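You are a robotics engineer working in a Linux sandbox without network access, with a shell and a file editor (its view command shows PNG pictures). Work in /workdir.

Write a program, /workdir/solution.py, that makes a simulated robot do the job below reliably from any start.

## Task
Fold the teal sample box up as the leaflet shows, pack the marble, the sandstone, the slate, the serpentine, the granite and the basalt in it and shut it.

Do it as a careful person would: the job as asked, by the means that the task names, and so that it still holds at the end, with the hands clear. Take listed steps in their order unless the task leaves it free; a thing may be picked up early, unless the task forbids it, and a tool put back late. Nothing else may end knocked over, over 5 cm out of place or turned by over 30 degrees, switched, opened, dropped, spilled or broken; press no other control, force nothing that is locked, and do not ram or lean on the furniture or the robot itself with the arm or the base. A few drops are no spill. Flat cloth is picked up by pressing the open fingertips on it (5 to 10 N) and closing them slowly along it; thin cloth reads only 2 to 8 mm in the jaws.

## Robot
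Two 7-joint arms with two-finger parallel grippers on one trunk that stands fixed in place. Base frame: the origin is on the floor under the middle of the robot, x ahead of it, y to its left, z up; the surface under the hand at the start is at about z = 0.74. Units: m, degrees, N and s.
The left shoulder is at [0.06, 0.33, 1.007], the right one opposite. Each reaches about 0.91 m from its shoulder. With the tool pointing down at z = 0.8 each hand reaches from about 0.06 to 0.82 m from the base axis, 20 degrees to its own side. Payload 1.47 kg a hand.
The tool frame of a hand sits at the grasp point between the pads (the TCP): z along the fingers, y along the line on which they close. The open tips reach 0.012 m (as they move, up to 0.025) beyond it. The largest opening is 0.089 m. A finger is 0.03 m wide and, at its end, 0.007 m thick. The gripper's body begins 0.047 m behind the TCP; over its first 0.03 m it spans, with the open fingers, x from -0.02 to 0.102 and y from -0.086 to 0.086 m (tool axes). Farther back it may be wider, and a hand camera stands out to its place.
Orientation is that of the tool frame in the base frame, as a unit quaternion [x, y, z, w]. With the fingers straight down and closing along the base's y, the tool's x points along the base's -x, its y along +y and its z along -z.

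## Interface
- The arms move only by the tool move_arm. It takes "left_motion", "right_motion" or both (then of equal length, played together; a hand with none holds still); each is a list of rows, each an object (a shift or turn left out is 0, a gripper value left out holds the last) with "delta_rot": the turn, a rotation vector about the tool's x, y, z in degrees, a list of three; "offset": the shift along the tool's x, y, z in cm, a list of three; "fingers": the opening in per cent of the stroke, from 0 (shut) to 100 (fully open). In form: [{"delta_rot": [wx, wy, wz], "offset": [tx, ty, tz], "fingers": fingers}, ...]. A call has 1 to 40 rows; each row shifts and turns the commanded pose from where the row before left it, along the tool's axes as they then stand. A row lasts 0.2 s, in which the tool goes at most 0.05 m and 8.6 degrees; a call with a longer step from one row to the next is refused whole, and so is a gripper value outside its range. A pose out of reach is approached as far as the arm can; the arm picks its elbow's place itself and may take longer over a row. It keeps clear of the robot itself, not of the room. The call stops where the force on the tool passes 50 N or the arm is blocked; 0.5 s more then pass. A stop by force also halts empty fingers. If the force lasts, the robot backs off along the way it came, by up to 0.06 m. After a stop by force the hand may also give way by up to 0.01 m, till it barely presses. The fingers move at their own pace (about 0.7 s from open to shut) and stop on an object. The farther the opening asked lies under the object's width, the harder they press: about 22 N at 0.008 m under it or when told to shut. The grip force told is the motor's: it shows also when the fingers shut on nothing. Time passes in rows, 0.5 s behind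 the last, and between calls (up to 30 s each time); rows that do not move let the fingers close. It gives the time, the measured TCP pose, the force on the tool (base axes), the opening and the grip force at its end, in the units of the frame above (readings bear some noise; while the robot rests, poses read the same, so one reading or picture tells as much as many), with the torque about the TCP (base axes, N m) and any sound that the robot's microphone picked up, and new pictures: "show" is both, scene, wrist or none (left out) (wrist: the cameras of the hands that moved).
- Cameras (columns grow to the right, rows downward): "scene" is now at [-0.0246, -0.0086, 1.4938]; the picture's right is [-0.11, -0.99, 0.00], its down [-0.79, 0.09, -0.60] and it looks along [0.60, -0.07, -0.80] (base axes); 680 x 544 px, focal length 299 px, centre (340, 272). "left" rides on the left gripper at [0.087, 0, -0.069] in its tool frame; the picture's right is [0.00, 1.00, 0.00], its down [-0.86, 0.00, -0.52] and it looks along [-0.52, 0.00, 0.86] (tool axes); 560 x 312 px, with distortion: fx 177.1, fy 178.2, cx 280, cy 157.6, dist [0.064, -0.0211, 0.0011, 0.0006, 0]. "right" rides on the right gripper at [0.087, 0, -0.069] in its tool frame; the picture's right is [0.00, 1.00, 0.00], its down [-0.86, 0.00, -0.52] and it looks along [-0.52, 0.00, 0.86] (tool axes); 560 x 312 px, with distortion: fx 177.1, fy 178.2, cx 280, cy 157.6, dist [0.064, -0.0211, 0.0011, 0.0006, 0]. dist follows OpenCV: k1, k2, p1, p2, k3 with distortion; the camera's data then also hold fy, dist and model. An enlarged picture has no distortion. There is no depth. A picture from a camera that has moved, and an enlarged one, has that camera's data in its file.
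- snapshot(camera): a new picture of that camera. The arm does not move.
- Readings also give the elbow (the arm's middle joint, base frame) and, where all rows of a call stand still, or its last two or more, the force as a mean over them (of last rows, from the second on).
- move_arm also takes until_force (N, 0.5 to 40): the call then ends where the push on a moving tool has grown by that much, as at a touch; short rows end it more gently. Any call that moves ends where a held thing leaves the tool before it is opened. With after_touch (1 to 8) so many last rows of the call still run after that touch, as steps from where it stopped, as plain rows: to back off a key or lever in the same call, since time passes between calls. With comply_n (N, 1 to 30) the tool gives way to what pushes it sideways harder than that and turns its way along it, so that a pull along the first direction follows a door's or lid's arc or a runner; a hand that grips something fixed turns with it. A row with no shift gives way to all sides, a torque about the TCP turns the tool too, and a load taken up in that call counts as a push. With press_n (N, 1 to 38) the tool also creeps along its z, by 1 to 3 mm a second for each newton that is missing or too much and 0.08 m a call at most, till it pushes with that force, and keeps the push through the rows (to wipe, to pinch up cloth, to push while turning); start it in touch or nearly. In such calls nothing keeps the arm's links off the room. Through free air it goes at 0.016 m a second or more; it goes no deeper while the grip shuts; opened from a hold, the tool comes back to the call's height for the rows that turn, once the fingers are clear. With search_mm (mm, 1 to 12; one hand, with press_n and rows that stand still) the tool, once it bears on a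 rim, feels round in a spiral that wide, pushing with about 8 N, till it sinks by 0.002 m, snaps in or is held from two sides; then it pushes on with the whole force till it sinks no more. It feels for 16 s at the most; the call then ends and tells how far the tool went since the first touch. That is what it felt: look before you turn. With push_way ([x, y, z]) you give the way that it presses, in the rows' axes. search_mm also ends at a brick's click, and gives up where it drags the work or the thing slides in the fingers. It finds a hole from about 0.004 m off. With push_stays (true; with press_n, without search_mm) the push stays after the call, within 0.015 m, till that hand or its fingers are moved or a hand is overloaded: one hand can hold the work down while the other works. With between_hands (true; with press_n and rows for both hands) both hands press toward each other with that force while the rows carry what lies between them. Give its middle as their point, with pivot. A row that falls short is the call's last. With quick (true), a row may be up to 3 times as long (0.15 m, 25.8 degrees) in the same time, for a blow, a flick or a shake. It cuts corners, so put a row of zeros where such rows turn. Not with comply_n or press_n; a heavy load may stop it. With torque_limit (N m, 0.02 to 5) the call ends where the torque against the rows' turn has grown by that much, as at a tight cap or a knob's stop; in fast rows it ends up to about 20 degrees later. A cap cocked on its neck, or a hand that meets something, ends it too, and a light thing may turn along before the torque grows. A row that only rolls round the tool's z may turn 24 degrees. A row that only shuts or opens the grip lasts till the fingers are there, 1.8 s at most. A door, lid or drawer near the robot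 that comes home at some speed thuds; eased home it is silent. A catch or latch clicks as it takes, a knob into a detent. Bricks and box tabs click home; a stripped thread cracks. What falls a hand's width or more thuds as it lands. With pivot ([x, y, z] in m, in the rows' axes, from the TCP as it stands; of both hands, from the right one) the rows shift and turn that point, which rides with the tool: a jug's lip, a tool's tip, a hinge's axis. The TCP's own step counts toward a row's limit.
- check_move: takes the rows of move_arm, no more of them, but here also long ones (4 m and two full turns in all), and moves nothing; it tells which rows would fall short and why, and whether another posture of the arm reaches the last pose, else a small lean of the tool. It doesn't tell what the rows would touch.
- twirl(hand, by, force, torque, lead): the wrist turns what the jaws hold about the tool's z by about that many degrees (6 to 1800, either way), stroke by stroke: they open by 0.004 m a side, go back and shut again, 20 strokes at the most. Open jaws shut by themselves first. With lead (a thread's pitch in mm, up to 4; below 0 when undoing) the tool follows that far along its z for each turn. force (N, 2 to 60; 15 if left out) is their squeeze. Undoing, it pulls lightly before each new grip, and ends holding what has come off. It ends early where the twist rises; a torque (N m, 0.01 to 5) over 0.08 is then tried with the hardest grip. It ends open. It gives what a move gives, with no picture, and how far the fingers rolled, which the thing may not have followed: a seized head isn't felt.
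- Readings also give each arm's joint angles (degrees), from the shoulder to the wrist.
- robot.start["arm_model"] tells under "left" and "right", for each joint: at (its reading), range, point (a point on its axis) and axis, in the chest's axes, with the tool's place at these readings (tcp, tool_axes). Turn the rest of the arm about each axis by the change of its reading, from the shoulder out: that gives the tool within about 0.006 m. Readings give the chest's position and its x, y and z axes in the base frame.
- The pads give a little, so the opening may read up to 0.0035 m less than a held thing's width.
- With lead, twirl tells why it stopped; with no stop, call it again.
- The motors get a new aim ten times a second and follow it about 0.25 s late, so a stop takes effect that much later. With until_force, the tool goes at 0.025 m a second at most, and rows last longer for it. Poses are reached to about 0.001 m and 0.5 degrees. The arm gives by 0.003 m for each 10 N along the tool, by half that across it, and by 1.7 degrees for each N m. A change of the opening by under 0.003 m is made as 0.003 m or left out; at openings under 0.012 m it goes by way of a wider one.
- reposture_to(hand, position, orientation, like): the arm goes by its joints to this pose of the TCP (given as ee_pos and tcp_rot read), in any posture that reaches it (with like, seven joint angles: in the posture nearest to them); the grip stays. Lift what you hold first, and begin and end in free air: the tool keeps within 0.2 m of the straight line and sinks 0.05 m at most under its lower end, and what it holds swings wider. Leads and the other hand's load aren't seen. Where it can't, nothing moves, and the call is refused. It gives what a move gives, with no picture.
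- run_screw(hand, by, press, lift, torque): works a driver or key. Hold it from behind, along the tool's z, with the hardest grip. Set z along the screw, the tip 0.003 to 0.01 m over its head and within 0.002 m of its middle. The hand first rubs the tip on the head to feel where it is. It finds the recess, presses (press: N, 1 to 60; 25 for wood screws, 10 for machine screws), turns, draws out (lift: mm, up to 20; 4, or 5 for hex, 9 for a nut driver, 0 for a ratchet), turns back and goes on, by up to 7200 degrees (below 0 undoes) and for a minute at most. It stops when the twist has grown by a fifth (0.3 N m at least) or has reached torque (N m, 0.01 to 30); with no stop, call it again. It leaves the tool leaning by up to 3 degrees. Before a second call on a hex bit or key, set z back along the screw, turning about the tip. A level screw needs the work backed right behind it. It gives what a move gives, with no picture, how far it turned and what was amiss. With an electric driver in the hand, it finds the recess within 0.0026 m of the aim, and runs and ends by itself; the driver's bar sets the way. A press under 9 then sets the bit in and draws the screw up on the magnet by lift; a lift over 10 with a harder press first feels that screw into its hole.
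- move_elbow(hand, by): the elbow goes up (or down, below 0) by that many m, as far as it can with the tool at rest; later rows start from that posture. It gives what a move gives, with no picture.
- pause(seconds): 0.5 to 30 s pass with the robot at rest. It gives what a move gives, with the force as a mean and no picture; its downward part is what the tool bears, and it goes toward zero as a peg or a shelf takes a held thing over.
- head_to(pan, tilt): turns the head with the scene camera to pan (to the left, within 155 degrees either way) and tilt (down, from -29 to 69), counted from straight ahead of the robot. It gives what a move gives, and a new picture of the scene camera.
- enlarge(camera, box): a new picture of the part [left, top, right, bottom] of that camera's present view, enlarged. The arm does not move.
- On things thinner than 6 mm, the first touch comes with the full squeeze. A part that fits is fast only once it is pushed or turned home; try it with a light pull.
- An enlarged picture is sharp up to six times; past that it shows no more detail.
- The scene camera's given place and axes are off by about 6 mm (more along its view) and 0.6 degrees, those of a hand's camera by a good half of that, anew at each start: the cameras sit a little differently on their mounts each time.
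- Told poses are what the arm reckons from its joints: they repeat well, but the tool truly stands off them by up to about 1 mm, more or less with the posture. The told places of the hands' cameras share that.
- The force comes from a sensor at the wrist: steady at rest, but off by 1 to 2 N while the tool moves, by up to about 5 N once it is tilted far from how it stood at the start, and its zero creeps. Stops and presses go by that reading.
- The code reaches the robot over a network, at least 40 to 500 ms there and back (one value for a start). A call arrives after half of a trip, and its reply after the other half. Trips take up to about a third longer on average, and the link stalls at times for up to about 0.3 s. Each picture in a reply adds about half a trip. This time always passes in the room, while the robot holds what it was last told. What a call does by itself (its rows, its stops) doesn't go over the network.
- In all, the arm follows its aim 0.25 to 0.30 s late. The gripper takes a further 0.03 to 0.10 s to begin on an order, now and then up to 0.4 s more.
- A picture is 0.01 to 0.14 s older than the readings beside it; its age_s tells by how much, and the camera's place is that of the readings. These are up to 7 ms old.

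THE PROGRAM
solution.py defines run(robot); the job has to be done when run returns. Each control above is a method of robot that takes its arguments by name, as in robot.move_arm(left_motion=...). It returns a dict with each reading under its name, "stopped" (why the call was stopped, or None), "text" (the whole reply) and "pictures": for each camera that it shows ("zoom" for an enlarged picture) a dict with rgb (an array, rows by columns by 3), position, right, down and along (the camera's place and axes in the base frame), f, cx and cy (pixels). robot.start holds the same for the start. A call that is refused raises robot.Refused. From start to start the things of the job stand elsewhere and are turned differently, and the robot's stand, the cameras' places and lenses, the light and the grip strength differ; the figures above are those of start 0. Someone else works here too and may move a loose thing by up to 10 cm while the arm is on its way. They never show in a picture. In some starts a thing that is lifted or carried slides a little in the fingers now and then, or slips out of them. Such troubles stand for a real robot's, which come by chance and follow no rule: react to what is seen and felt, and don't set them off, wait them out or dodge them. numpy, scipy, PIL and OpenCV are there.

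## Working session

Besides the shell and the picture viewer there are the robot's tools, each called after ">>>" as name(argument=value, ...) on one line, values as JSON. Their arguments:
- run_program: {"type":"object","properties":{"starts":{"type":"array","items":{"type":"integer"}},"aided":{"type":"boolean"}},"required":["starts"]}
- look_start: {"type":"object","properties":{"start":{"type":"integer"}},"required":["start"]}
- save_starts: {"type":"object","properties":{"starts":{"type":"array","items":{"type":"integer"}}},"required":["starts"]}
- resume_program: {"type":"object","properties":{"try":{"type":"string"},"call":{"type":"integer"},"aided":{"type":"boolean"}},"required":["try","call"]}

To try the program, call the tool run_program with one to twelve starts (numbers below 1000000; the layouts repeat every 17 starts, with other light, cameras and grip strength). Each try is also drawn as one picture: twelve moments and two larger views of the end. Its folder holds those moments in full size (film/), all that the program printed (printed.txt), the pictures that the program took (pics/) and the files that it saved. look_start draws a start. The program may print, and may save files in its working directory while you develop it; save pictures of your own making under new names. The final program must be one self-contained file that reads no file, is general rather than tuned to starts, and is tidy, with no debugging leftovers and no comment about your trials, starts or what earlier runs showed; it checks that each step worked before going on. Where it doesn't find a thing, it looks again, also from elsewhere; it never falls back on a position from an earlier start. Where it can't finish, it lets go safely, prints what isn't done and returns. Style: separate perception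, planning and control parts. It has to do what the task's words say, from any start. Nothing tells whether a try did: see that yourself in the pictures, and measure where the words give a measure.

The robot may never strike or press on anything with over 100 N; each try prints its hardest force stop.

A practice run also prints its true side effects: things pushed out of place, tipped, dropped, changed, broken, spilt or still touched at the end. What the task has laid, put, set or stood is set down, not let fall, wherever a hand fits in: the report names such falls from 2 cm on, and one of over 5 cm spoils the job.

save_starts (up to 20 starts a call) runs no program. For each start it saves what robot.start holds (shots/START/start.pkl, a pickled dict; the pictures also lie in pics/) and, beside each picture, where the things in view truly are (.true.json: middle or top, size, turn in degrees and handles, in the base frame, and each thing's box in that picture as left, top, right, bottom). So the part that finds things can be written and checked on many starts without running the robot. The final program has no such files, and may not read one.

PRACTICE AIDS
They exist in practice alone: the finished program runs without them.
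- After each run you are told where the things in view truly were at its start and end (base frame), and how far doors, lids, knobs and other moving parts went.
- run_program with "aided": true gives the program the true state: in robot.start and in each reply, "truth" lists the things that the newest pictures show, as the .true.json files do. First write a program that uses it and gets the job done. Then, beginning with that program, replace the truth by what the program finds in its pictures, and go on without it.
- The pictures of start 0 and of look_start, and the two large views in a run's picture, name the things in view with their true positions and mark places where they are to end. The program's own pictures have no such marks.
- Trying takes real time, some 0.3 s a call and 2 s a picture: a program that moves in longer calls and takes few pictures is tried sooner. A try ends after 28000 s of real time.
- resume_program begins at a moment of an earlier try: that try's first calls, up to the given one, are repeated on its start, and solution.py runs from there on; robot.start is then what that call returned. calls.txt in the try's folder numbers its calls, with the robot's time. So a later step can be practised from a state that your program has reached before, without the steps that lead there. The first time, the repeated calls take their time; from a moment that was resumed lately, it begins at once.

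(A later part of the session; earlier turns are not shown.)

>>> run_program(starts=[1026,1027,1028,1029,1030,1031,1037,1042])

```text
start 1026: the program ran to its end; ended at 964 s after 459 calls; force stops 0; side effects: none; picture: runs/070_start1026/film.png
truly, at the start (base frame, m): teal sample box middle [0.499, 0.056, 0.741], turned -112.0 degrees; marble middle [0.685, 0.369, 0.75], turned 49.0 degrees; teal sample box inside top [0.5, 0.055, 0.743], turned -112.0 degrees; sandstone middle [0.627, -0.195, 0.75], turned 146.0 degrees; slate middle [0.535, -0.19, 0.75], turned 77.0 degrees; serpentine middle [0.713, 0.273, 0.75], turned 23.0 degrees; granite middle [0.58, 0.314, 0.75], turned 89.0 degrees; basalt middle [0.378, -0.168, 0.75], turned 85.0 degrees; teal sample box left front ear middle [0.463, 0.217, 0.741], turned to -0.0 degrees (shut 90.0, open 0.0); teal sample box left side middle [0.549, 0.183, 0.741], turned to 0.0 degrees (shut 90.0, open 0.0); teal sample box right front ear middle [0.362, -0.038, 0.741], turned to -0.0 degrees (shut 90.0, open 0.0); teal sample box right side middle [0.448, -0.072, 0.741], turned to 0.0 degrees (shut 90.0, open 0.0); teal sample box right back ear middle [0.533, -0.105, 0.741], turned to 0.0 degrees (shut 90.0, open 0.0); teal sample box wall top middle [0.386, 0.1, 0.741], turned to -0.0 degrees (shut 90.0, open 0.0); teal sample box inner wall middle [0.36, 0.111, 0.741], turned to -0.0 degrees (shut 90.0, open 0.0); teal sample box left back ear middle [0.634, 0.149, 0.741], turned to 0.0 degrees (shut 90.0, open 0.0)
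truly, at the end (base frame, m): teal sample box middle [0.471, -0.031, 0.741], turned -90.0 degrees; marble middle [0.498, 0.03, 0.753], turned 90.0 degrees; teal sample box inside top [0.473, -0.031, 0.743], turned -90.0 degrees; sandstone middle [0.499, -0.091, 0.753], turned -90.0 degrees; slate middle [0.452, -0.091, 0.753], turned 90.0 degrees; serpentine middle [0.449, 0.032, 0.753], turned -90.0 degrees; granite middle [0.448, -0.03, 0.753], turned 90.0 degrees; basalt middle [0.505, -0.029, 0.753], turned 90.0 degrees; teal sample box right side middle [0.472, -0.142, 0.767], turned to 89.9 degrees (shut 90.0, open 0.0); teal sample box right lid wing middle [0.474, -0.138, 0.774], turned to 88.0 degrees (shut 90.0, open 0.0)
truly, parts that move: teal sample box left front ear turns from 90 (shut) to 0 (open) degrees: -0 at the start, -33.1 to 162.3 on the way, 89.6 at the end; teal sample box left side turns from 90 (shut) to 0 (open) degrees: 0 at the start, 0 to 148.1 on the way, 89.9 at the end; teal sample box right front ear turns from 90 (shut) to 0 (open) degrees: -0 at the start, -37.7 to 160.9 on the way, 89.6 at the end; teal sample box right side turns from 90 (shut) to 0 (open) degrees: 0 at the start, 0 to 149.1 on the way, 89.9 at the end; teal sample box right back ear turns from 90 (shut) to 0 (open) degrees: 0 at the start, -37.6 to 161.3 on the way, 90.6 at the end; teal sample box wall top turns from 90 (shut) to 0 (open) degrees: -0 at the start, -0 to 98.2 on the way, 87.1 at the end; teal sample box inner wall turns from 90 (shut) to 0 (open) degrees: -0 at the start, -0 to 108.7 on the way, 92 at the end; teal sample box left back ear turns from 90 (shut) to 0 (open) degrees: 0 at the start, -33.1 to 161.7 on the way, 90.8 at the end
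DONE [459] LOOK (471.9,-30.6,739.3,0.1) sup0.75 fw=90 wt=84 iw=93 bw=90 lid=90 tf=89 ls=91 lfe=91 lbe=93 lw=85 rs=91 rfe=91 rbe=93 rw=88

start 1027: the program ran to its end; ended at 976 s after 444 calls; force stops 0; side effects: none; picture: runs/070_start1027/film.png
truly, at the start (base frame, m): teal sample box middle [0.479, -0.009, 0.741], turned -67.0 degrees; marble middle [0.395, 0.29, 0.75], turned 121.0 degrees; teal sample box inside top [0.48, -0.008, 0.743], turned -67.0 degrees; sandstone middle [0.756, -0.144, 0.75], turned 30.0 degrees; slate middle [0.439, -0.364, 0.75], turned -16.0 degrees; serpentine middle [0.472, 0.42, 0.75], turned -9.0 degrees; granite middle [0.593, 0.247, 0.75], turned 106.0 degrees; basalt middle [0.572, -0.196, 0.75], turned -111.0 degrees; teal sample box left side middle [0.426, 0.118, 0.741], turned to 0.0 degrees (shut 90.0, open 0.0); teal sample box left back ear middle [0.51, 0.153, 0.741], turned to 0.0 degrees (shut 90.0, open 0.0); teal sample box right front ear middle [0.446, -0.171, 0.741], turned to -0.0 degrees (shut 90.0, open 0.0); teal sample box right side middle [0.531, -0.136, 0.741], turned to 0.0 degrees (shut 90.0, open 0.0); teal sample box left front ear middle [0.34, 0.082, 0.741], turned to -0.0 degrees (shut 90.0, open 0.0); teal sample box front wall middle [0.393, -0.045, 0.741], turned to -0.0 degrees (shut 90.0, open 0.0); teal sample box wall top middle [0.367, -0.056, 0.741], turned to -0.0 degrees (shut 90.0, open 0.0); teal sample box inner wall middle [0.341, -0.067, 0.741], turned to -0.0 degrees (shut 90.0, open 0.0)
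truly, at the end (base frame, m): teal sample box middle [0.474, -0.029, 0.741], turned -91.0 degrees; marble middle [0.502, 0.031, 0.753], turned 90.0 degrees; teal sample box inside top [0.475, -0.029, 0.743], turned -91.0 degrees; sandstone middle [0.499, -0.09, 0.753], turned -90.0 degrees; slate middle [0.452, -0.091, 0.753], turned -91.0 degrees; serpentine middle [0.451, 0.033, 0.753], turned -91.0 degrees; granite middle [0.447, -0.028, 0.753], turned -91.0 degrees; teal sample box right side middle [0.472, -0.141, 0.767], turned to 89.5 degrees (shut 90.0, open 0.0); teal sample box right lid wing middle [0.475, -0.137, 0.774], turned to 87.9 degrees (shut 90.0, open 0.0); teal sample box right front ear middle [0.409, -0.11, 0.767], turned to 89.6 degrees (shut 90.0, open 0.0)
truly, parts that move: teal sample box left side turns from 90 (shut) to 0 (open) degrees: 0 at the start, 0 to 150.7 on the way, 89.7 at the end; teal sample box left back ear turns from 90 (shut) to 0 (open) degrees: 0 at the start, -44 to 161.5 on the way, 89.5 at the end; teal sample box right front ear turns from 90 (shut) to 0 (open) degrees: -0 at the start, -35 to 161.5 on the way, 89.6 at the end; teal sample box right side turns from 90 (shut) to 0 (open) degrees: 0 at the start, 0 to 148.5 on the way, 89.5 at the end; teal sample box left front ear turns from 90 (shut) to 0 (open) degrees: -0 at the start, -44.1 to 159.9 on the way, 89.6 at the end; teal sample box front wall turns from 90 (shut) to 0 (open) degrees: -0 at the start, -0 to 90.9 on the way, 89.4 at the end; teal sample box wall top turns from 90 (shut) to 0 (open) degrees: -0 at the start, -0 to 97.9 on the way, 87.8 at the end; teal sample box inner wall turns from 90 (shut) to 0 (open) degrees: -0 at the start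, -0 to 108.8 on the way, 91.4 at the end
DONE [444] LOOK (474.5,-29.8,739.8,-0.7) sup0.77 fw=90 wt=84 iw=93 bw=88 lid=92 tf=89 ls=89 lfe=90 lbe=93 lw=88 rs=91 rfe=91 rbe=92 rw=76

start 1028: the program ran to its end; ended at 938 s after 459 calls; force stops 0; side effects: none; picture: runs/070_start1028/film.png
truly, at the start (base frame, m): teal sample box middle [0.586, 0.04, 0.741], turned -65.0 degrees; marble middle [0.476, 0.338, 0.75], turned -155.0 degrees; teal sample box inside top [0.587, 0.041, 0.743], turned -65.0 degrees; sandstone middle [0.637, -0.342, 0.75], turned 80.0 degrees; slate middle [0.683, -0.197, 0.75], turned -176.0 degrees; serpentine middle [0.685, 0.346, 0.75], turned 11.0 degrees; granite middle [0.586, 0.294, 0.75], turned -45.0 degrees; basalt middle [0.754, -0.313, 0.75], turned -34.0 degrees; teal sample box left front ear middle [0.444, 0.125, 0.741], turned to -0.0 degrees (shut 90.0, open 0.0); teal sample box left side middle [0.527, 0.164, 0.741], turned to 0.0 degrees (shut 90.0, open 0.0); teal sample box left back ear middle [0.61, 0.203, 0.741], turned to 0.0 degrees (shut 90.0, open 0.0); teal sample box inner wall middle [0.451, -0.024, 0.741], turned to -0.0 degrees (shut 90.0, open 0.0); teal sample box right front ear middle [0.561, -0.123, 0.741], turned to -0.0 degrees (shut 90.0, open 0.0); teal sample box wall top middle [0.476, -0.011, 0.741], turned to -0.0 degrees (shut 90.0, open 0.0); teal sample box front wall middle [0.503, 0.001, 0.741], turned to -0.0 degrees (shut 90.0, open 0.0); teal sample box right side middle [0.645, -0.084, 0.741], turned to 0.0 degrees (shut 90.0, open 0.0)
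truly, at the end (base frame, m): teal sample box middle [0.498, -0.058, 0.741], turned -89.0 degrees; marble middle [0.527, 0.003, 0.753], turned -89.0 degrees; teal sample box inside top [0.5, -0.058, 0.743], turned -89.0 degrees; sandstone middle [0.527, -0.117, 0.753], turned 91.0 degrees; slate middle [0.478, -0.119, 0.753], turned -89.0 degrees; serpentine middle [0.477, 0.004, 0.753], turned -89.0 degrees; granite middle [0.471, -0.059, 0.753], turned 92.0 degrees; teal sample box right side middle [0.5, -0.169, 0.767], turned to 89.9 degrees (shut 90.0, open 0.0); teal sample box right lid wing middle [0.504, -0.165, 0.774], turned to 88.0 degrees (shut 90.0, open 0.0); teal sample box right front ear middle [0.436, -0.141, 0.767], turned to 89.6 degrees (shut 90.0, open 0.0)
truly, parts that move: teal sample box left front ear turns from 90 (shut) to 0 (open) degrees: -0 at the start, -36.3 to 162.7 on the way, 89.6 at the end; teal sample box left side turns from 90 (shut) to 0 (open) degrees: 0 at the start, 0 to 148.8 on the way, 90.6 at the end; teal sample box left back ear turns from 90 (shut) to 0 (open) degrees: 0 at the start, -36.2 to 161.2 on the way, 89.5 at the end; teal sample box inner wall turns from 90 (shut) to 0 (open) degrees: -0 at the start, -0 to 109.2 on the way, 93.4 at the end; teal sample box right front ear turns from 90 (shut) to 0 (open) degrees: -0 at the start, -26.8 to 159.5 on the way, 89.6 at the end; teal sample box wall top turns from 90 (shut) to 0 (open) degrees: -0 at the start, -0 to 92.2 on the way, 85.8 at the end; teal sample box front wall turns from 90 (shut) to 0 (open) degrees: -0 at the start, -0 to 91.1 on the way, 89.4 at the end; teal sample box right side turns from 90 (shut) to 0 (open) degrees: 0 at the start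, 0 to 145.9 on the way, 89.9 at the end
DONE [459] LOOK (498.7,-59.8,739.6,0.9) sup0.36 fw=89 wt=84 iw=93 bw=90 lid=90 tf=89 ls=91 lfe=93 lbe=93 lw=88 rs=90 rfe=91 rbe=92 rw=88

start 1029: the program ran to its end; ended at 1144 s after 480 calls; force stops 0; side effects: none; picture: runs/070_start1029/film.png
truly, at the start (base frame, m): teal sample box middle [0.499, 0.032, 0.741], turned -104.0 degrees; marble middle [0.37, 0.29, 0.75], turned -81.0 degrees; teal sample box inside top [0.501, 0.032, 0.743], turned -104.0 degrees; sandstone middle [0.476, -0.199, 0.75], turned 94.0 degrees; slate middle [0.595, -0.201, 0.75], turned 82.0 degrees; serpentine middle [0.593, 0.255, 0.75], turned -96.0 degrees; granite middle [0.565, 0.345, 0.75], turned -150.0 degrees; basalt middle [0.721, -0.237, 0.75], turned -150.0 degrees; teal sample box left front ear middle [0.443, 0.188, 0.741], turned to -0.0 degrees (shut 90.0, open 0.0); teal sample box right side middle [0.466, -0.101, 0.741], turned to 0.0 degrees (shut 90.0, open 0.0); teal sample box right front ear middle [0.376, -0.078, 0.741], turned to -0.0 degrees (shut 90.0, open 0.0); teal sample box left side middle [0.533, 0.165, 0.741], turned to 0.0 degrees (shut 90.0, open 0.0); teal sample box right back ear middle [0.555, -0.123, 0.741], turned to 0.0 degrees (shut 90.0, open 0.0); teal sample box front wall middle [0.41, 0.055, 0.741], turned to -0.0 degrees (shut 90.0, open 0.0); teal sample box wall top middle [0.382, 0.062, 0.741], turned to -0.0 degrees (shut 90.0, open 0.0); teal sample box inner wall middle [0.355, 0.069, 0.741], turned to -0.0 degrees (shut 90.0, open 0.0)
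truly, at the end (base frame, m): teal sample box middle [0.472, -0.031, 0.741], turned -88.0 degrees; marble middle [0.498, 0.029, 0.753], turned -88.0 degrees; teal sample box inside top [0.474, -0.031, 0.743], turned -88.0 degrees; sandstone middle [0.503, -0.091, 0.753], turned 92.0 degrees; slate middle [0.453, -0.093, 0.753], turned 92.0 degrees; serpentine middle [0.449, 0.027, 0.753], turned -88.0 degrees; granite middle [0.446, -0.033, 0.753], turned 92.0 degrees; teal sample box right lid wing middle [0.478, -0.139, 0.774], turned to 87.9 degrees (shut 90.0, open 0.0); teal sample box right side middle [0.476, -0.143, 0.767], turned to 89.6 degrees (shut 90.0, open 0.0); teal sample box right front ear middle [0.412, -0.116, 0.767], turned to 89.6 degrees (shut 90.0, open 0.0)
truly, parts that move: teal sample box left front ear turns from 90 (shut) to 0 (open) degrees: -0 at the start, -27.9 to 158.6 on the way, 89.6 at the end; teal sample box right side turns from 90 (shut) to 0 (open) degrees: 0 at the start, 0 to 150 on the way, 89.6 at the end; teal sample box right front ear turns from 90 (shut) to 0 (open) degrees: -0 at the start, -41.5 to 160.1 on the way, 89.6 at the end; teal sample box left side turns from 90 (shut) to 0 (open) degrees: 0 at the start, 0 to 146.9 on the way, 90 at the end; teal sample box right back ear turns from 90 (shut) to 0 (open) degrees: 0 at the start, -41.4 to 161 on the way, 93.6 at the end; teal sample box front wall turns from 90 (shut) to 0 (open) degrees: -0 at the start, -0 to 90.8 on the way, 89.4 at the end; teal sample box wall top turns from 90 (shut) to 0 (open) degrees: -0 at the start, -0 to 98.2 on the way, 88.2 at the end; teal sample box inner wall turns from 90 (shut) to 0 (open) degrees: -0 at the start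, -0 to 108.7 on the way, 91 at the end
DONE [480] LOOK (472.4,-32.4,739.5,2.2) sup0.66 fw=89 wt=84 iw=93 bw=92 lid=88 tf=68 ls=92 lfe=90 lbe=91 lw=88 rs=91 rfe=91 rbe=96 rw=91

start 1030: the program ran to its end; ended at 1149 s after 459 calls; force stops 0; side effects: none; picture: runs/070_start1030/film.png
truly, at the start (base frame, m): teal sample box middle [0.573, -0.006, 0.741], turned -93.0 degrees; marble middle [0.453, 0.228, 0.75], turned 84.0 degrees; teal sample box inside top [0.575, -0.006, 0.743], turned -93.0 degrees; sandstone middle [0.628, -0.248, 0.75], turned -113.0 degrees; slate middle [0.462, -0.376, 0.75], turned -155.0 degrees; serpentine middle [0.696, 0.191, 0.75], turned 54.0 degrees; granite middle [0.621, 0.291, 0.75], turned -174.0 degrees; basalt middle [0.503, -0.243, 0.75], turned 60.0 degrees; teal sample box right side middle [0.567, -0.143, 0.741], turned to 0.0 degrees (shut 90.0, open 0.0); teal sample box right back ear middle [0.659, -0.147, 0.741], turned to 0.0 degrees (shut 90.0, open 0.0); teal sample box right front ear middle [0.475, -0.138, 0.741], turned to -0.0 degrees (shut 90.0, open 0.0); teal sample box right lid wing middle [0.749, -0.14, 0.741], turned to 0.0 degrees (shut 90.0, open 0.0); teal sample box back wall middle [0.665, -0.01, 0.741], turned to -0.0 degrees (shut 90.0, open 0.0); teal sample box front wall middle [0.481, -0.001, 0.741], turned to -0.0 degrees (shut 90.0, open 0.0); teal sample box wall top middle [0.452, 0.0, 0.741], turned to -0.0 degrees (shut 90.0, open 0.0); teal sample box inner wall middle [0.424, 0.001, 0.741], turned to -0.0 degrees (shut 90.0, open 0.0)
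truly, at the end (base frame, m): teal sample box middle [0.473, -0.03, 0.741], turned -90.0 degrees; marble middle [0.501, 0.031, 0.753], turned 90.0 degrees; teal sample box inside top [0.475, -0.03, 0.743], turned -90.0 degrees; sandstone middle [0.502, -0.09, 0.753], turned -90.0 degrees; slate middle [0.454, -0.091, 0.753], turned -90.0 degrees; serpentine middle [0.451, 0.031, 0.753], turned 90.0 degrees; granite middle [0.448, -0.03, 0.753], turned 90.0 degrees; teal sample box right side middle [0.474, -0.141, 0.767], turned to 89.5 degrees (shut 90.0, open 0.0); teal sample box right lid wing middle [0.476, -0.137, 0.774], turned to 87.9 degrees (shut 90.0, open 0.0); teal sample box right front ear middle [0.41, -0.112, 0.767], turned to 89.6 degrees (shut 90.0, open 0.0)
truly, parts that move: teal sample box right side turns from 90 (shut) to 0 (open) degrees: 0 at the start, 0 to 146.9 on the way, 89.5 at the end; teal sample box right back ear turns from 90 (shut) to 0 (open) degrees: 0 at the start, -27.9 to 158.9 on the way, 90.5 at the end; teal sample box right front ear turns from 90 (shut) to 0 (open) degrees: -0 at the start, -27.9 to 159.5 on the way, 89.6 at the end; teal sample box right lid wing turns from 90 (shut) to 0 (open) degrees: 0 at the start, 0 to 99.9 on the way, 87.9 at the end; teal sample box back wall turns from 90 (shut) to 0 (open) degrees: -0 at the start, -1.1 to 90.5 on the way, 89.5 at the end; teal sample box front wall turns from 90 (shut) to 0 (open) degrees: -0 at the start, -0 to 90.9 on the way, 89.4 at the end; teal sample box wall top turns from 90 (shut) to 0 (open) degrees: -0 at the start, -0 to 98.1 on the way, 88.4 at the end; teal sample box inner wall turns from 90 (shut) to 0 (open) degrees: -0 at the start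, -0 to 109 on the way, 90.8 at the end
DONE [459] LOOK (472.5,-29.2,739.8,0.1) sup0.31 fw=89 wt=84 iw=93 bw=90 lid=90 tf=89 ls=92 lfe=93 lbe=93 lw=88 rs=90 rfe=91 rbe=93 rw=88

start 1031: the program ran to its end; ended at 1088 s after 439 calls; force stops 0; side effects: none; picture: runs/070_start1031/film.png
truly, at the start (base frame, m): teal sample box middle [0.544, -0.064, 0.741], turned -119.0 degrees; marble middle [0.479, 0.24, 0.75], turned 34.0 degrees; teal sample box inside top [0.545, -0.065, 0.743], turned -119.0 degrees; sandstone middle [0.453, -0.313, 0.75], turned 160.0 degrees; slate middle [0.37, -0.245, 0.75], turned 158.0 degrees; serpentine middle [0.532, 0.163, 0.75], turned -85.0 degrees; granite middle [0.488, 0.344, 0.75], turned 25.0 degrees; basalt middle [0.579, -0.305, 0.75], turned 109.0 degrees; leaflet middle [0.781, 0.361, 0.873], turned -93.0 degrees; teal sample box left front ear middle [0.529, 0.101, 0.741], turned to -0.0 degrees (shut 90.0, open 0.0); teal sample box left side middle [0.61, 0.056, 0.741], turned to 0.0 degrees (shut 90.0, open 0.0); teal sample box right side middle [0.478, -0.184, 0.741], turned to 0.0 degrees (shut 90.0, open 0.0); teal sample box right front ear middle [0.397, -0.14, 0.741], turned to -0.0 degrees (shut 90.0, open 0.0); teal sample box left back ear middle [0.69, 0.012, 0.741], turned to 0.0 degrees (shut 90.0, open 0.0); teal sample box right back ear middle [0.558, -0.228, 0.741], turned to 0.0 degrees (shut 90.0, open 0.0); teal sample box front wall middle [0.463, -0.02, 0.741], turned to -0.0 degrees (shut 90.0, open 0.0)
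truly, at the end (base frame, m): teal sample box middle [0.467, -0.059, 0.741], turned -90.0 degrees; marble middle [0.493, 0.002, 0.753], turned 90.0 degrees; teal sample box inside top [0.468, -0.059, 0.743], turned -90.0 degrees; sandstone middle [0.495, -0.118, 0.753], turned 90.0 degrees; slate middle [0.447, -0.119, 0.753], turned -90.0 degrees; serpentine middle [0.445, 0.002, 0.753], turned -90.0 degrees; granite middle [0.443, -0.059, 0.753], turned 89.0 degrees; teal sample box right lid wing middle [0.468, -0.167, 0.774], turned to 88.0 degrees (shut 90.0, open 0.0); teal sample box right side middle [0.467, -0.17, 0.767], turned to 89.9 degrees (shut 90.0, open 0.0); teal sample box right back ear middle [0.53, -0.142, 0.767], turned to 90.5 degrees (shut 90.0, open 0.0)
truly, parts that move: teal sample box left front ear turns from 90 (shut) to 0 (open) degrees: -0 at the start, -27.9 to 159.5 on the way, 89.6 at the end; teal sample box left side turns from 90 (shut) to 0 (open) degrees: 0 at the start, 0 to 146.6 on the way, 89.9 at the end; teal sample box right side turns from 90 (shut) to 0 (open) degrees: 0 at the start, 0 to 149.5 on the way, 89.9 at the end; teal sample box right front ear turns from 90 (shut) to 0 (open) degrees: -0 at the start, -39.2 to 160.2 on the way, 89.6 at the end; teal sample box left back ear turns from 90 (shut) to 0 (open) degrees: 0 at the start, -27.9 to 158.7 on the way, 90.3 at the end; teal sample box right back ear turns from 90 (shut) to 0 (open) degrees: 0 at the start, -39.1 to 159.9 on the way, 90.5 at the end; teal sample box front wall turns from 90 (shut) to 0 (open) degrees: -0 at the start, -0 to 91 on the way, 89.4 at the end; teal sample box wall top turns from 90 (shut) to 0 (open) degrees: -0 at the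 start, -0 to 98.1 on the way, 89.6 at the end
DONE [439] LOOK (465.6,-58.2,739.0,0.0) sup0.64 fw=90 wt=84 iw=93 bw=90 lid=90 tf=89 ls=91 lfe=91 lbe=92 lw=88 rs=91 rfe=91 rbe=93 rw=88

start 1037: the program ran to its end; ended at 1098 s after 474 calls; force stops 0; side effects: none; picture: runs/070_start1037/film.png
truly, at the start (base frame, m): teal sample box middle [0.529, -0.088, 0.741], turned -84.0 degrees; marble middle [0.521, 0.16, 0.75], turned -40.0 degrees; teal sample box inside top [0.531, -0.088, 0.743], turned -84.0 degrees; sandstone middle [0.584, -0.371, 0.75], turned -15.0 degrees; slate middle [0.697, -0.277, 0.75], turned 101.0 degrees; serpentine middle [0.545, 0.295, 0.75], turned 49.0 degrees; granite middle [0.441, 0.14, 0.75], turned 69.0 degrees; basalt middle [0.435, -0.288, 0.75], turned -105.0 degrees; teal sample box right front ear middle [0.453, -0.234, 0.741], turned to -0.0 degrees (shut 90.0, open 0.0); teal sample box wall top middle [0.409, -0.102, 0.741], turned to -0.0 degrees (shut 90.0, open 0.0); teal sample box inner wall middle [0.381, -0.105, 0.741], turned to -0.0 degrees (shut 90.0, open 0.0); teal sample box front wall middle [0.438, -0.098, 0.741], turned to -0.0 degrees (shut 90.0, open 0.0); teal sample box right side middle [0.545, -0.224, 0.741], turned to 0.0 degrees (shut 90.0, open 0.0); teal sample box left front ear middle [0.422, 0.038, 0.741], turned to -0.0 degrees (shut 90.0, open 0.0); teal sample box left side middle [0.514, 0.048, 0.741], turned to 0.0 degrees (shut 90.0, open 0.0); teal sample box right back ear middle [0.636, -0.214, 0.741], turned to 0.0 degrees (shut 90.0, open 0.0)
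truly, at the end (base frame, m): teal sample box middle [0.476, -0.031, 0.741], turned -90.0 degrees; marble middle [0.503, 0.03, 0.753], turned -89.0 degrees; teal sample box inside top [0.478, -0.031, 0.743], turned -90.0 degrees; sandstone middle [0.504, -0.092, 0.753], turned -90.0 degrees; slate middle [0.454, -0.093, 0.753], turned 91.0 degrees; serpentine middle [0.456, 0.03, 0.753], turned 91.0 degrees; granite middle [0.447, -0.031, 0.753], turned -89.0 degrees; teal sample box right side middle [0.477, -0.142, 0.767], turned to 89.9 degrees (shut 90.0, open 0.0); teal sample box right lid wing middle [0.479, -0.139, 0.774], turned to 88.0 degrees (shut 90.0, open 0.0); teal sample box right front ear middle [0.413, -0.113, 0.767], turned to 89.6 degrees (shut 90.0, open 0.0)
truly, parts that move: teal sample box right front ear turns from 90 (shut) to 0 (open) degrees: -0 at the start, -30.7 to 162 on the way, 89.6 at the end; teal sample box wall top turns from 90 (shut) to 0 (open) degrees: -0 at the start, -0 to 97 on the way, 86.7 at the end; teal sample box inner wall turns from 90 (shut) to 0 (open) degrees: -0 at the start, -0 to 109.2 on the way, 92.5 at the end; teal sample box front wall turns from 90 (shut) to 0 (open) degrees: -0 at the start, -0 to 91.1 on the way, 89.4 at the end; teal sample box right side turns from 90 (shut) to 0 (open) degrees: 0 at the start, 0 to 147.5 on the way, 89.9 at the end; teal sample box left front ear turns from 90 (shut) to 0 (open) degrees: -0 at the start, -34.9 to 162 on the way, 89.6 at the end; teal sample box left side turns from 90 (shut) to 0 (open) degrees: 0 at the start, 0 to 148.5 on the way, 89.9 at the end; teal sample box right back ear turns from 90 (shut) to 0 (open) degrees: 0 at the start, -30.7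 to 161 on the way, 89.5 at the end
DONE [474] LOOK (478.5,-30.7,740.1,0.4) sup0.81 fw=89 wt=84 iw=93 bw=90 lid=90 tf=89 ls=91 lfe=92 lbe=98 lw=85 rs=91 rfe=93 rbe=93 rw=88

start 1042: the program ran to its end; ended at 363 s after 178 calls; force stops 0; side effects: none; picture: runs/070_start1042/film.png
truly, at the start (base frame, m): teal sample box middle [0.577, -0.031, 0.741], turned -85.0 degrees; marble middle [0.621, 0.371, 0.75], turned 104.0 degrees; teal sample box inside top [0.579, -0.031, 0.743], turned -85.0 degrees; sandstone middle [0.682, -0.272, 0.75], turned -116.0 degrees; slate middle [0.516, -0.277, 0.75], turned 147.0 degrees; serpentine middle [0.71, 0.227, 0.75], turned 115.0 degrees; granite middle [0.561, 0.187, 0.75], turned 156.0 degrees; basalt middle [0.548, -0.365, 0.75], turned -101.0 degrees; teal sample box right side middle [0.589, -0.167, 0.741], turned to 0.0 degrees (shut 90.0, open 0.0); teal sample box right front ear middle [0.497, -0.175, 0.741], turned to -0.0 degrees (shut 90.0, open 0.0); teal sample box left front ear middle [0.473, 0.098, 0.741], turned to -0.0 degrees (shut 90.0, open 0.0); teal sample box right back ear middle [0.68, -0.159, 0.741], turned to 0.0 degrees (shut 90.0, open 0.0); teal sample box left side middle [0.565, 0.106, 0.741], turned to 0.0 degrees (shut 90.0, open 0.0); teal sample box wall top middle [0.456, -0.041, 0.741], turned to -0.0 degrees (shut 90.0, open 0.0); teal sample box front wall middle [0.485, -0.039, 0.741], turned to -0.0 degrees (shut 90.0, open 0.0); teal sample box inner wall middle [0.428, -0.044, 0.741], turned to -0.0 degrees (shut 90.0, open 0.0)
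truly, at the end (base frame, m): teal sample box middle [0.552, -0.038, 0.742], turned -82.0 degrees; marble middle [0.621, 0.371, 0.75], turned 104.0 degrees; teal sample box inside top [0.554, -0.037, 0.743], turned -82.0 degrees; sandstone middle [0.682, -0.272, 0.75], turned -116.0 degrees; slate middle [0.516, -0.277, 0.75], turned 147.0 degrees; serpentine middle [0.71, 0.227, 0.75], turned 115.0 degrees; granite middle [0.561, 0.187, 0.75], turned 156.0 degrees; basalt middle [0.548, -0.365, 0.75], turned -101.0 degrees; teal sample box right front ear middle [0.502, -0.131, 0.77], turned to 90.8 degrees (shut 90.0, open 0.0); teal sample box right side middle [0.568, -0.15, 0.767], turned to 84.3 degrees (shut 90.0, open 0.0)
truly, parts that move: teal sample box right side turns from 90 (shut) to 0 (open) degrees: 0 at the start, 0 to 146.8 on the way, 84.3 at the end; teal sample box right front ear turns from 90 (shut) to 0 (open) degrees: -0 at the start, -27.9 to 161.9 on the way, 90.8 at the end; teal sample box left front ear turns from 90 (shut) to 0 (open) degrees: -0 at the start, -37.2 to 162.2 on the way, 91.1 at the end; teal sample box right back ear turns from 90 (shut) to 0 (open) degrees: 0 at the start, -27.9 to 0.1 on the way, -12.3 at the end; teal sample box left side turns from 90 (shut) to 0 (open) degrees: 0 at the start, 0 to 149 on the way, 86.6 at the end; teal sample box wall top turns from 90 (shut) to 0 (open) degrees: -0 at the start, -0 to 4.2 on the way, 0.6 at the end; teal sample box front wall turns from 90 (shut) to 0 (open) degrees: -0 at the start, -0 to 20.3 on the way, 7 at the end; teal sample box inner wall turns from 90 (shut) to 0 (open) degrees: -0 at the start, -0 to 2.8 on the way, 0.8 at the end
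While folding the front wall: stopped in row 21 (left hand): the held thing left the tool; the commanded pose is now the measured one
Not done: folding the front wall (4 tries failed). Not packed: marble, sandstone, slate, serpentine, granite, basalt. The box is not shut.
```

```bash
cd /workdir; awk '/== folding the front wall/{f=1} f' runs/070_start1042/log.txt | grep -v "park\|paus\|STONES" | cut -c1-220 | head -50; echo; for r in runs/070_*; do echo -n "$(basename $r) "; grep "CHECK lid" $r/log.txt | sed -e 's/.*wall=[0-9.]*>//' -e 's/\/None lid=[0-9.]*>/+/' -e 's/\/None.*//' | tr '\n' ' '; echo; done
```

```text
[125] == folding the front wall (167s)
[126] move approach | l12 [ -0.5 115.7  70.3] F[0.4 0.2 0.5] g43.6
[128] move grip_sides | l11 [  0.2 116.3  18.4] F[0.2 0.5 0.4] g43.6
[129] move grip_sides | l4 [  0.2 111.4  18.7] F[0.5 0.2 0.3] g2.8
[130] move pitch | l23 [-44.  111.1  67.6] F[ 0.8 -0.3  2.6] g3.2
[132] move pitch | l23 [  0.6 111.4  21.7] F[-0.9  0.3  3.6] g3.2
[133] move let_go | l3 [ -0.9 111.9  18.6] F[0.3 0.3 0.2] g18.0
[137] LOOK (580.0,-31.8,740.0,5.3) sup0.95 fw=3 ls=86 lfe=92 lbe=-16 rs=84 rfe=91 rbe=-13
[140] move approach | l12 [  0.2 115.9  70.7] F[0.6 0.1 0.3] g44.4
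[142] move grip_sides | l11 [  0.1 115.9  18.3] F[0.4 0.4 0.1] g44.4
[143] move grip_sides | l4 [ -0.3 111.9  18.6] F[ 0.5 -0.   0.4] g2.8
[144] move pitch | l13 [-49.1 112.1  68.3] F[-0.6 -0.1  1.7] g3.2
[146] move pitch | l13 [  0.7 111.1  21.3] F[-0.7  0.7  4.5] g2.8
[147] move let_go | l3 [  0.4 111.1  20.7] F[ 0.5 -0.   0.3] g18.0
[151] LOOK (580.9,-31.9,740.0,5.4) sup0.95 fw=5 ls=86 lfe=91 lbe=-16 rs=84 rfe=91 rbe=-12
[154] move approach | l12 [ -0.5 115.2  69.9] F[0.5 0.4 0. ] g43.6
[156] move grip_sides | l11 [ -0.5 115.7  18.2] F[0.5 0.2 0.1] g43.6
[157] move grip_sides | l4 [ -0.6 111.5  18.4] F[0.4 0.3 0.2] g2.8
[158] move pitch | l25 [-39.1 111.9  64.9] F[0.5 0.4 0.5] g0.0 STOP stopped in row 21 (left hand): the held thing left the tool; the commanded pose is now the measured one
[162] LOOK (551.6,-37.3,740.0,8.5) sup0.95 fw=4 ls=86 lfe=91 lbe=-16 rs=84 rfe=91 rbe=-12
[165] move approach | l12 [ -0.3 116.5  71.3] F[0.7 0.1 0.1] g44.0
[167] move grip_sides | l11 [  0.1 116.5  19.5] F[ 0.6 -0.1  0.2] g44.0
[168] move grip_sides | l4 [  0.3 111.7  19.6] F[0.4 0.  1.6] g2.8
[169] move pitch | l27 [-57.8 110.8  73.2] F[0.3 0.7 4.1] g3.2
[171] move pitch | l27 [  1.  111.2  22.2] F[-1.1  0.7  4.3] g2.8
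[172] move let_go | l3 [  0.5 111.3  21.3] F[0.6 0.2 0.1] g18.0
[176] LOOK (551.1,-37.6,740.0,8.4) sup0.95 fw=8 ls=86 lfe=91 lbe=-16 rs=84 rfe=91 rbe=-12

070_start1026 89.4+68.0 89.9+90.4 
070_start1027 90.2+66.4 88.1+91.8 
070_start1028 93.3+64.7 90.2+90.1 
070_start1029 92.1+64.9 92.0+88.3 
070_start1030 90.5+65.7 90.3+89.8 
070_start1031 91.4+65.6 89.5+90.3 
070_start1037 92.4+65.6 90.0+90.1 
070_start1042 
```

View /workdir/runs/070_start1042/film.png

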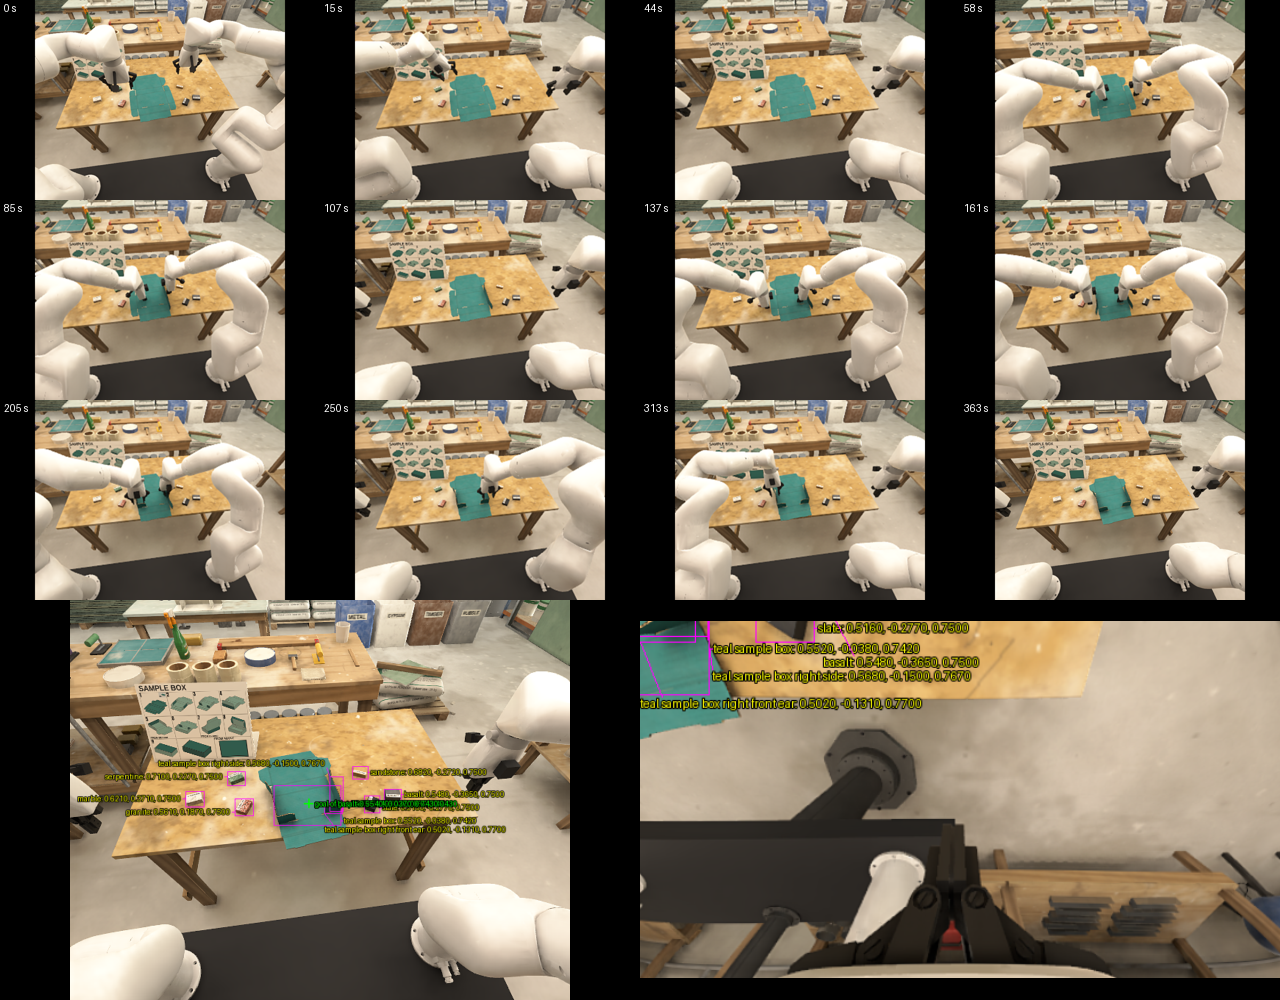

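```bash
cd /workdir; ls runs | tail -20; wc -l src/*.py
```

```text
067_start1015
067_start1016
067_start1017
067_start1018
067_start1019
068_start1018
069_start1020
069_start1021
069_start1022
069_start1023
069_start1024
069_start1025
070_start1026
070_start1027
070_start1028
070_start1029
070_start1030
070_start1031
070_start1037
070_start1042
  165 src/a_geometry.py
  218 src/b_see.py
  370 src/c_see2.py
  553 src/d_plan.py
  170 src/e_control.py
  475 src/f_job.py
 1951 total
```

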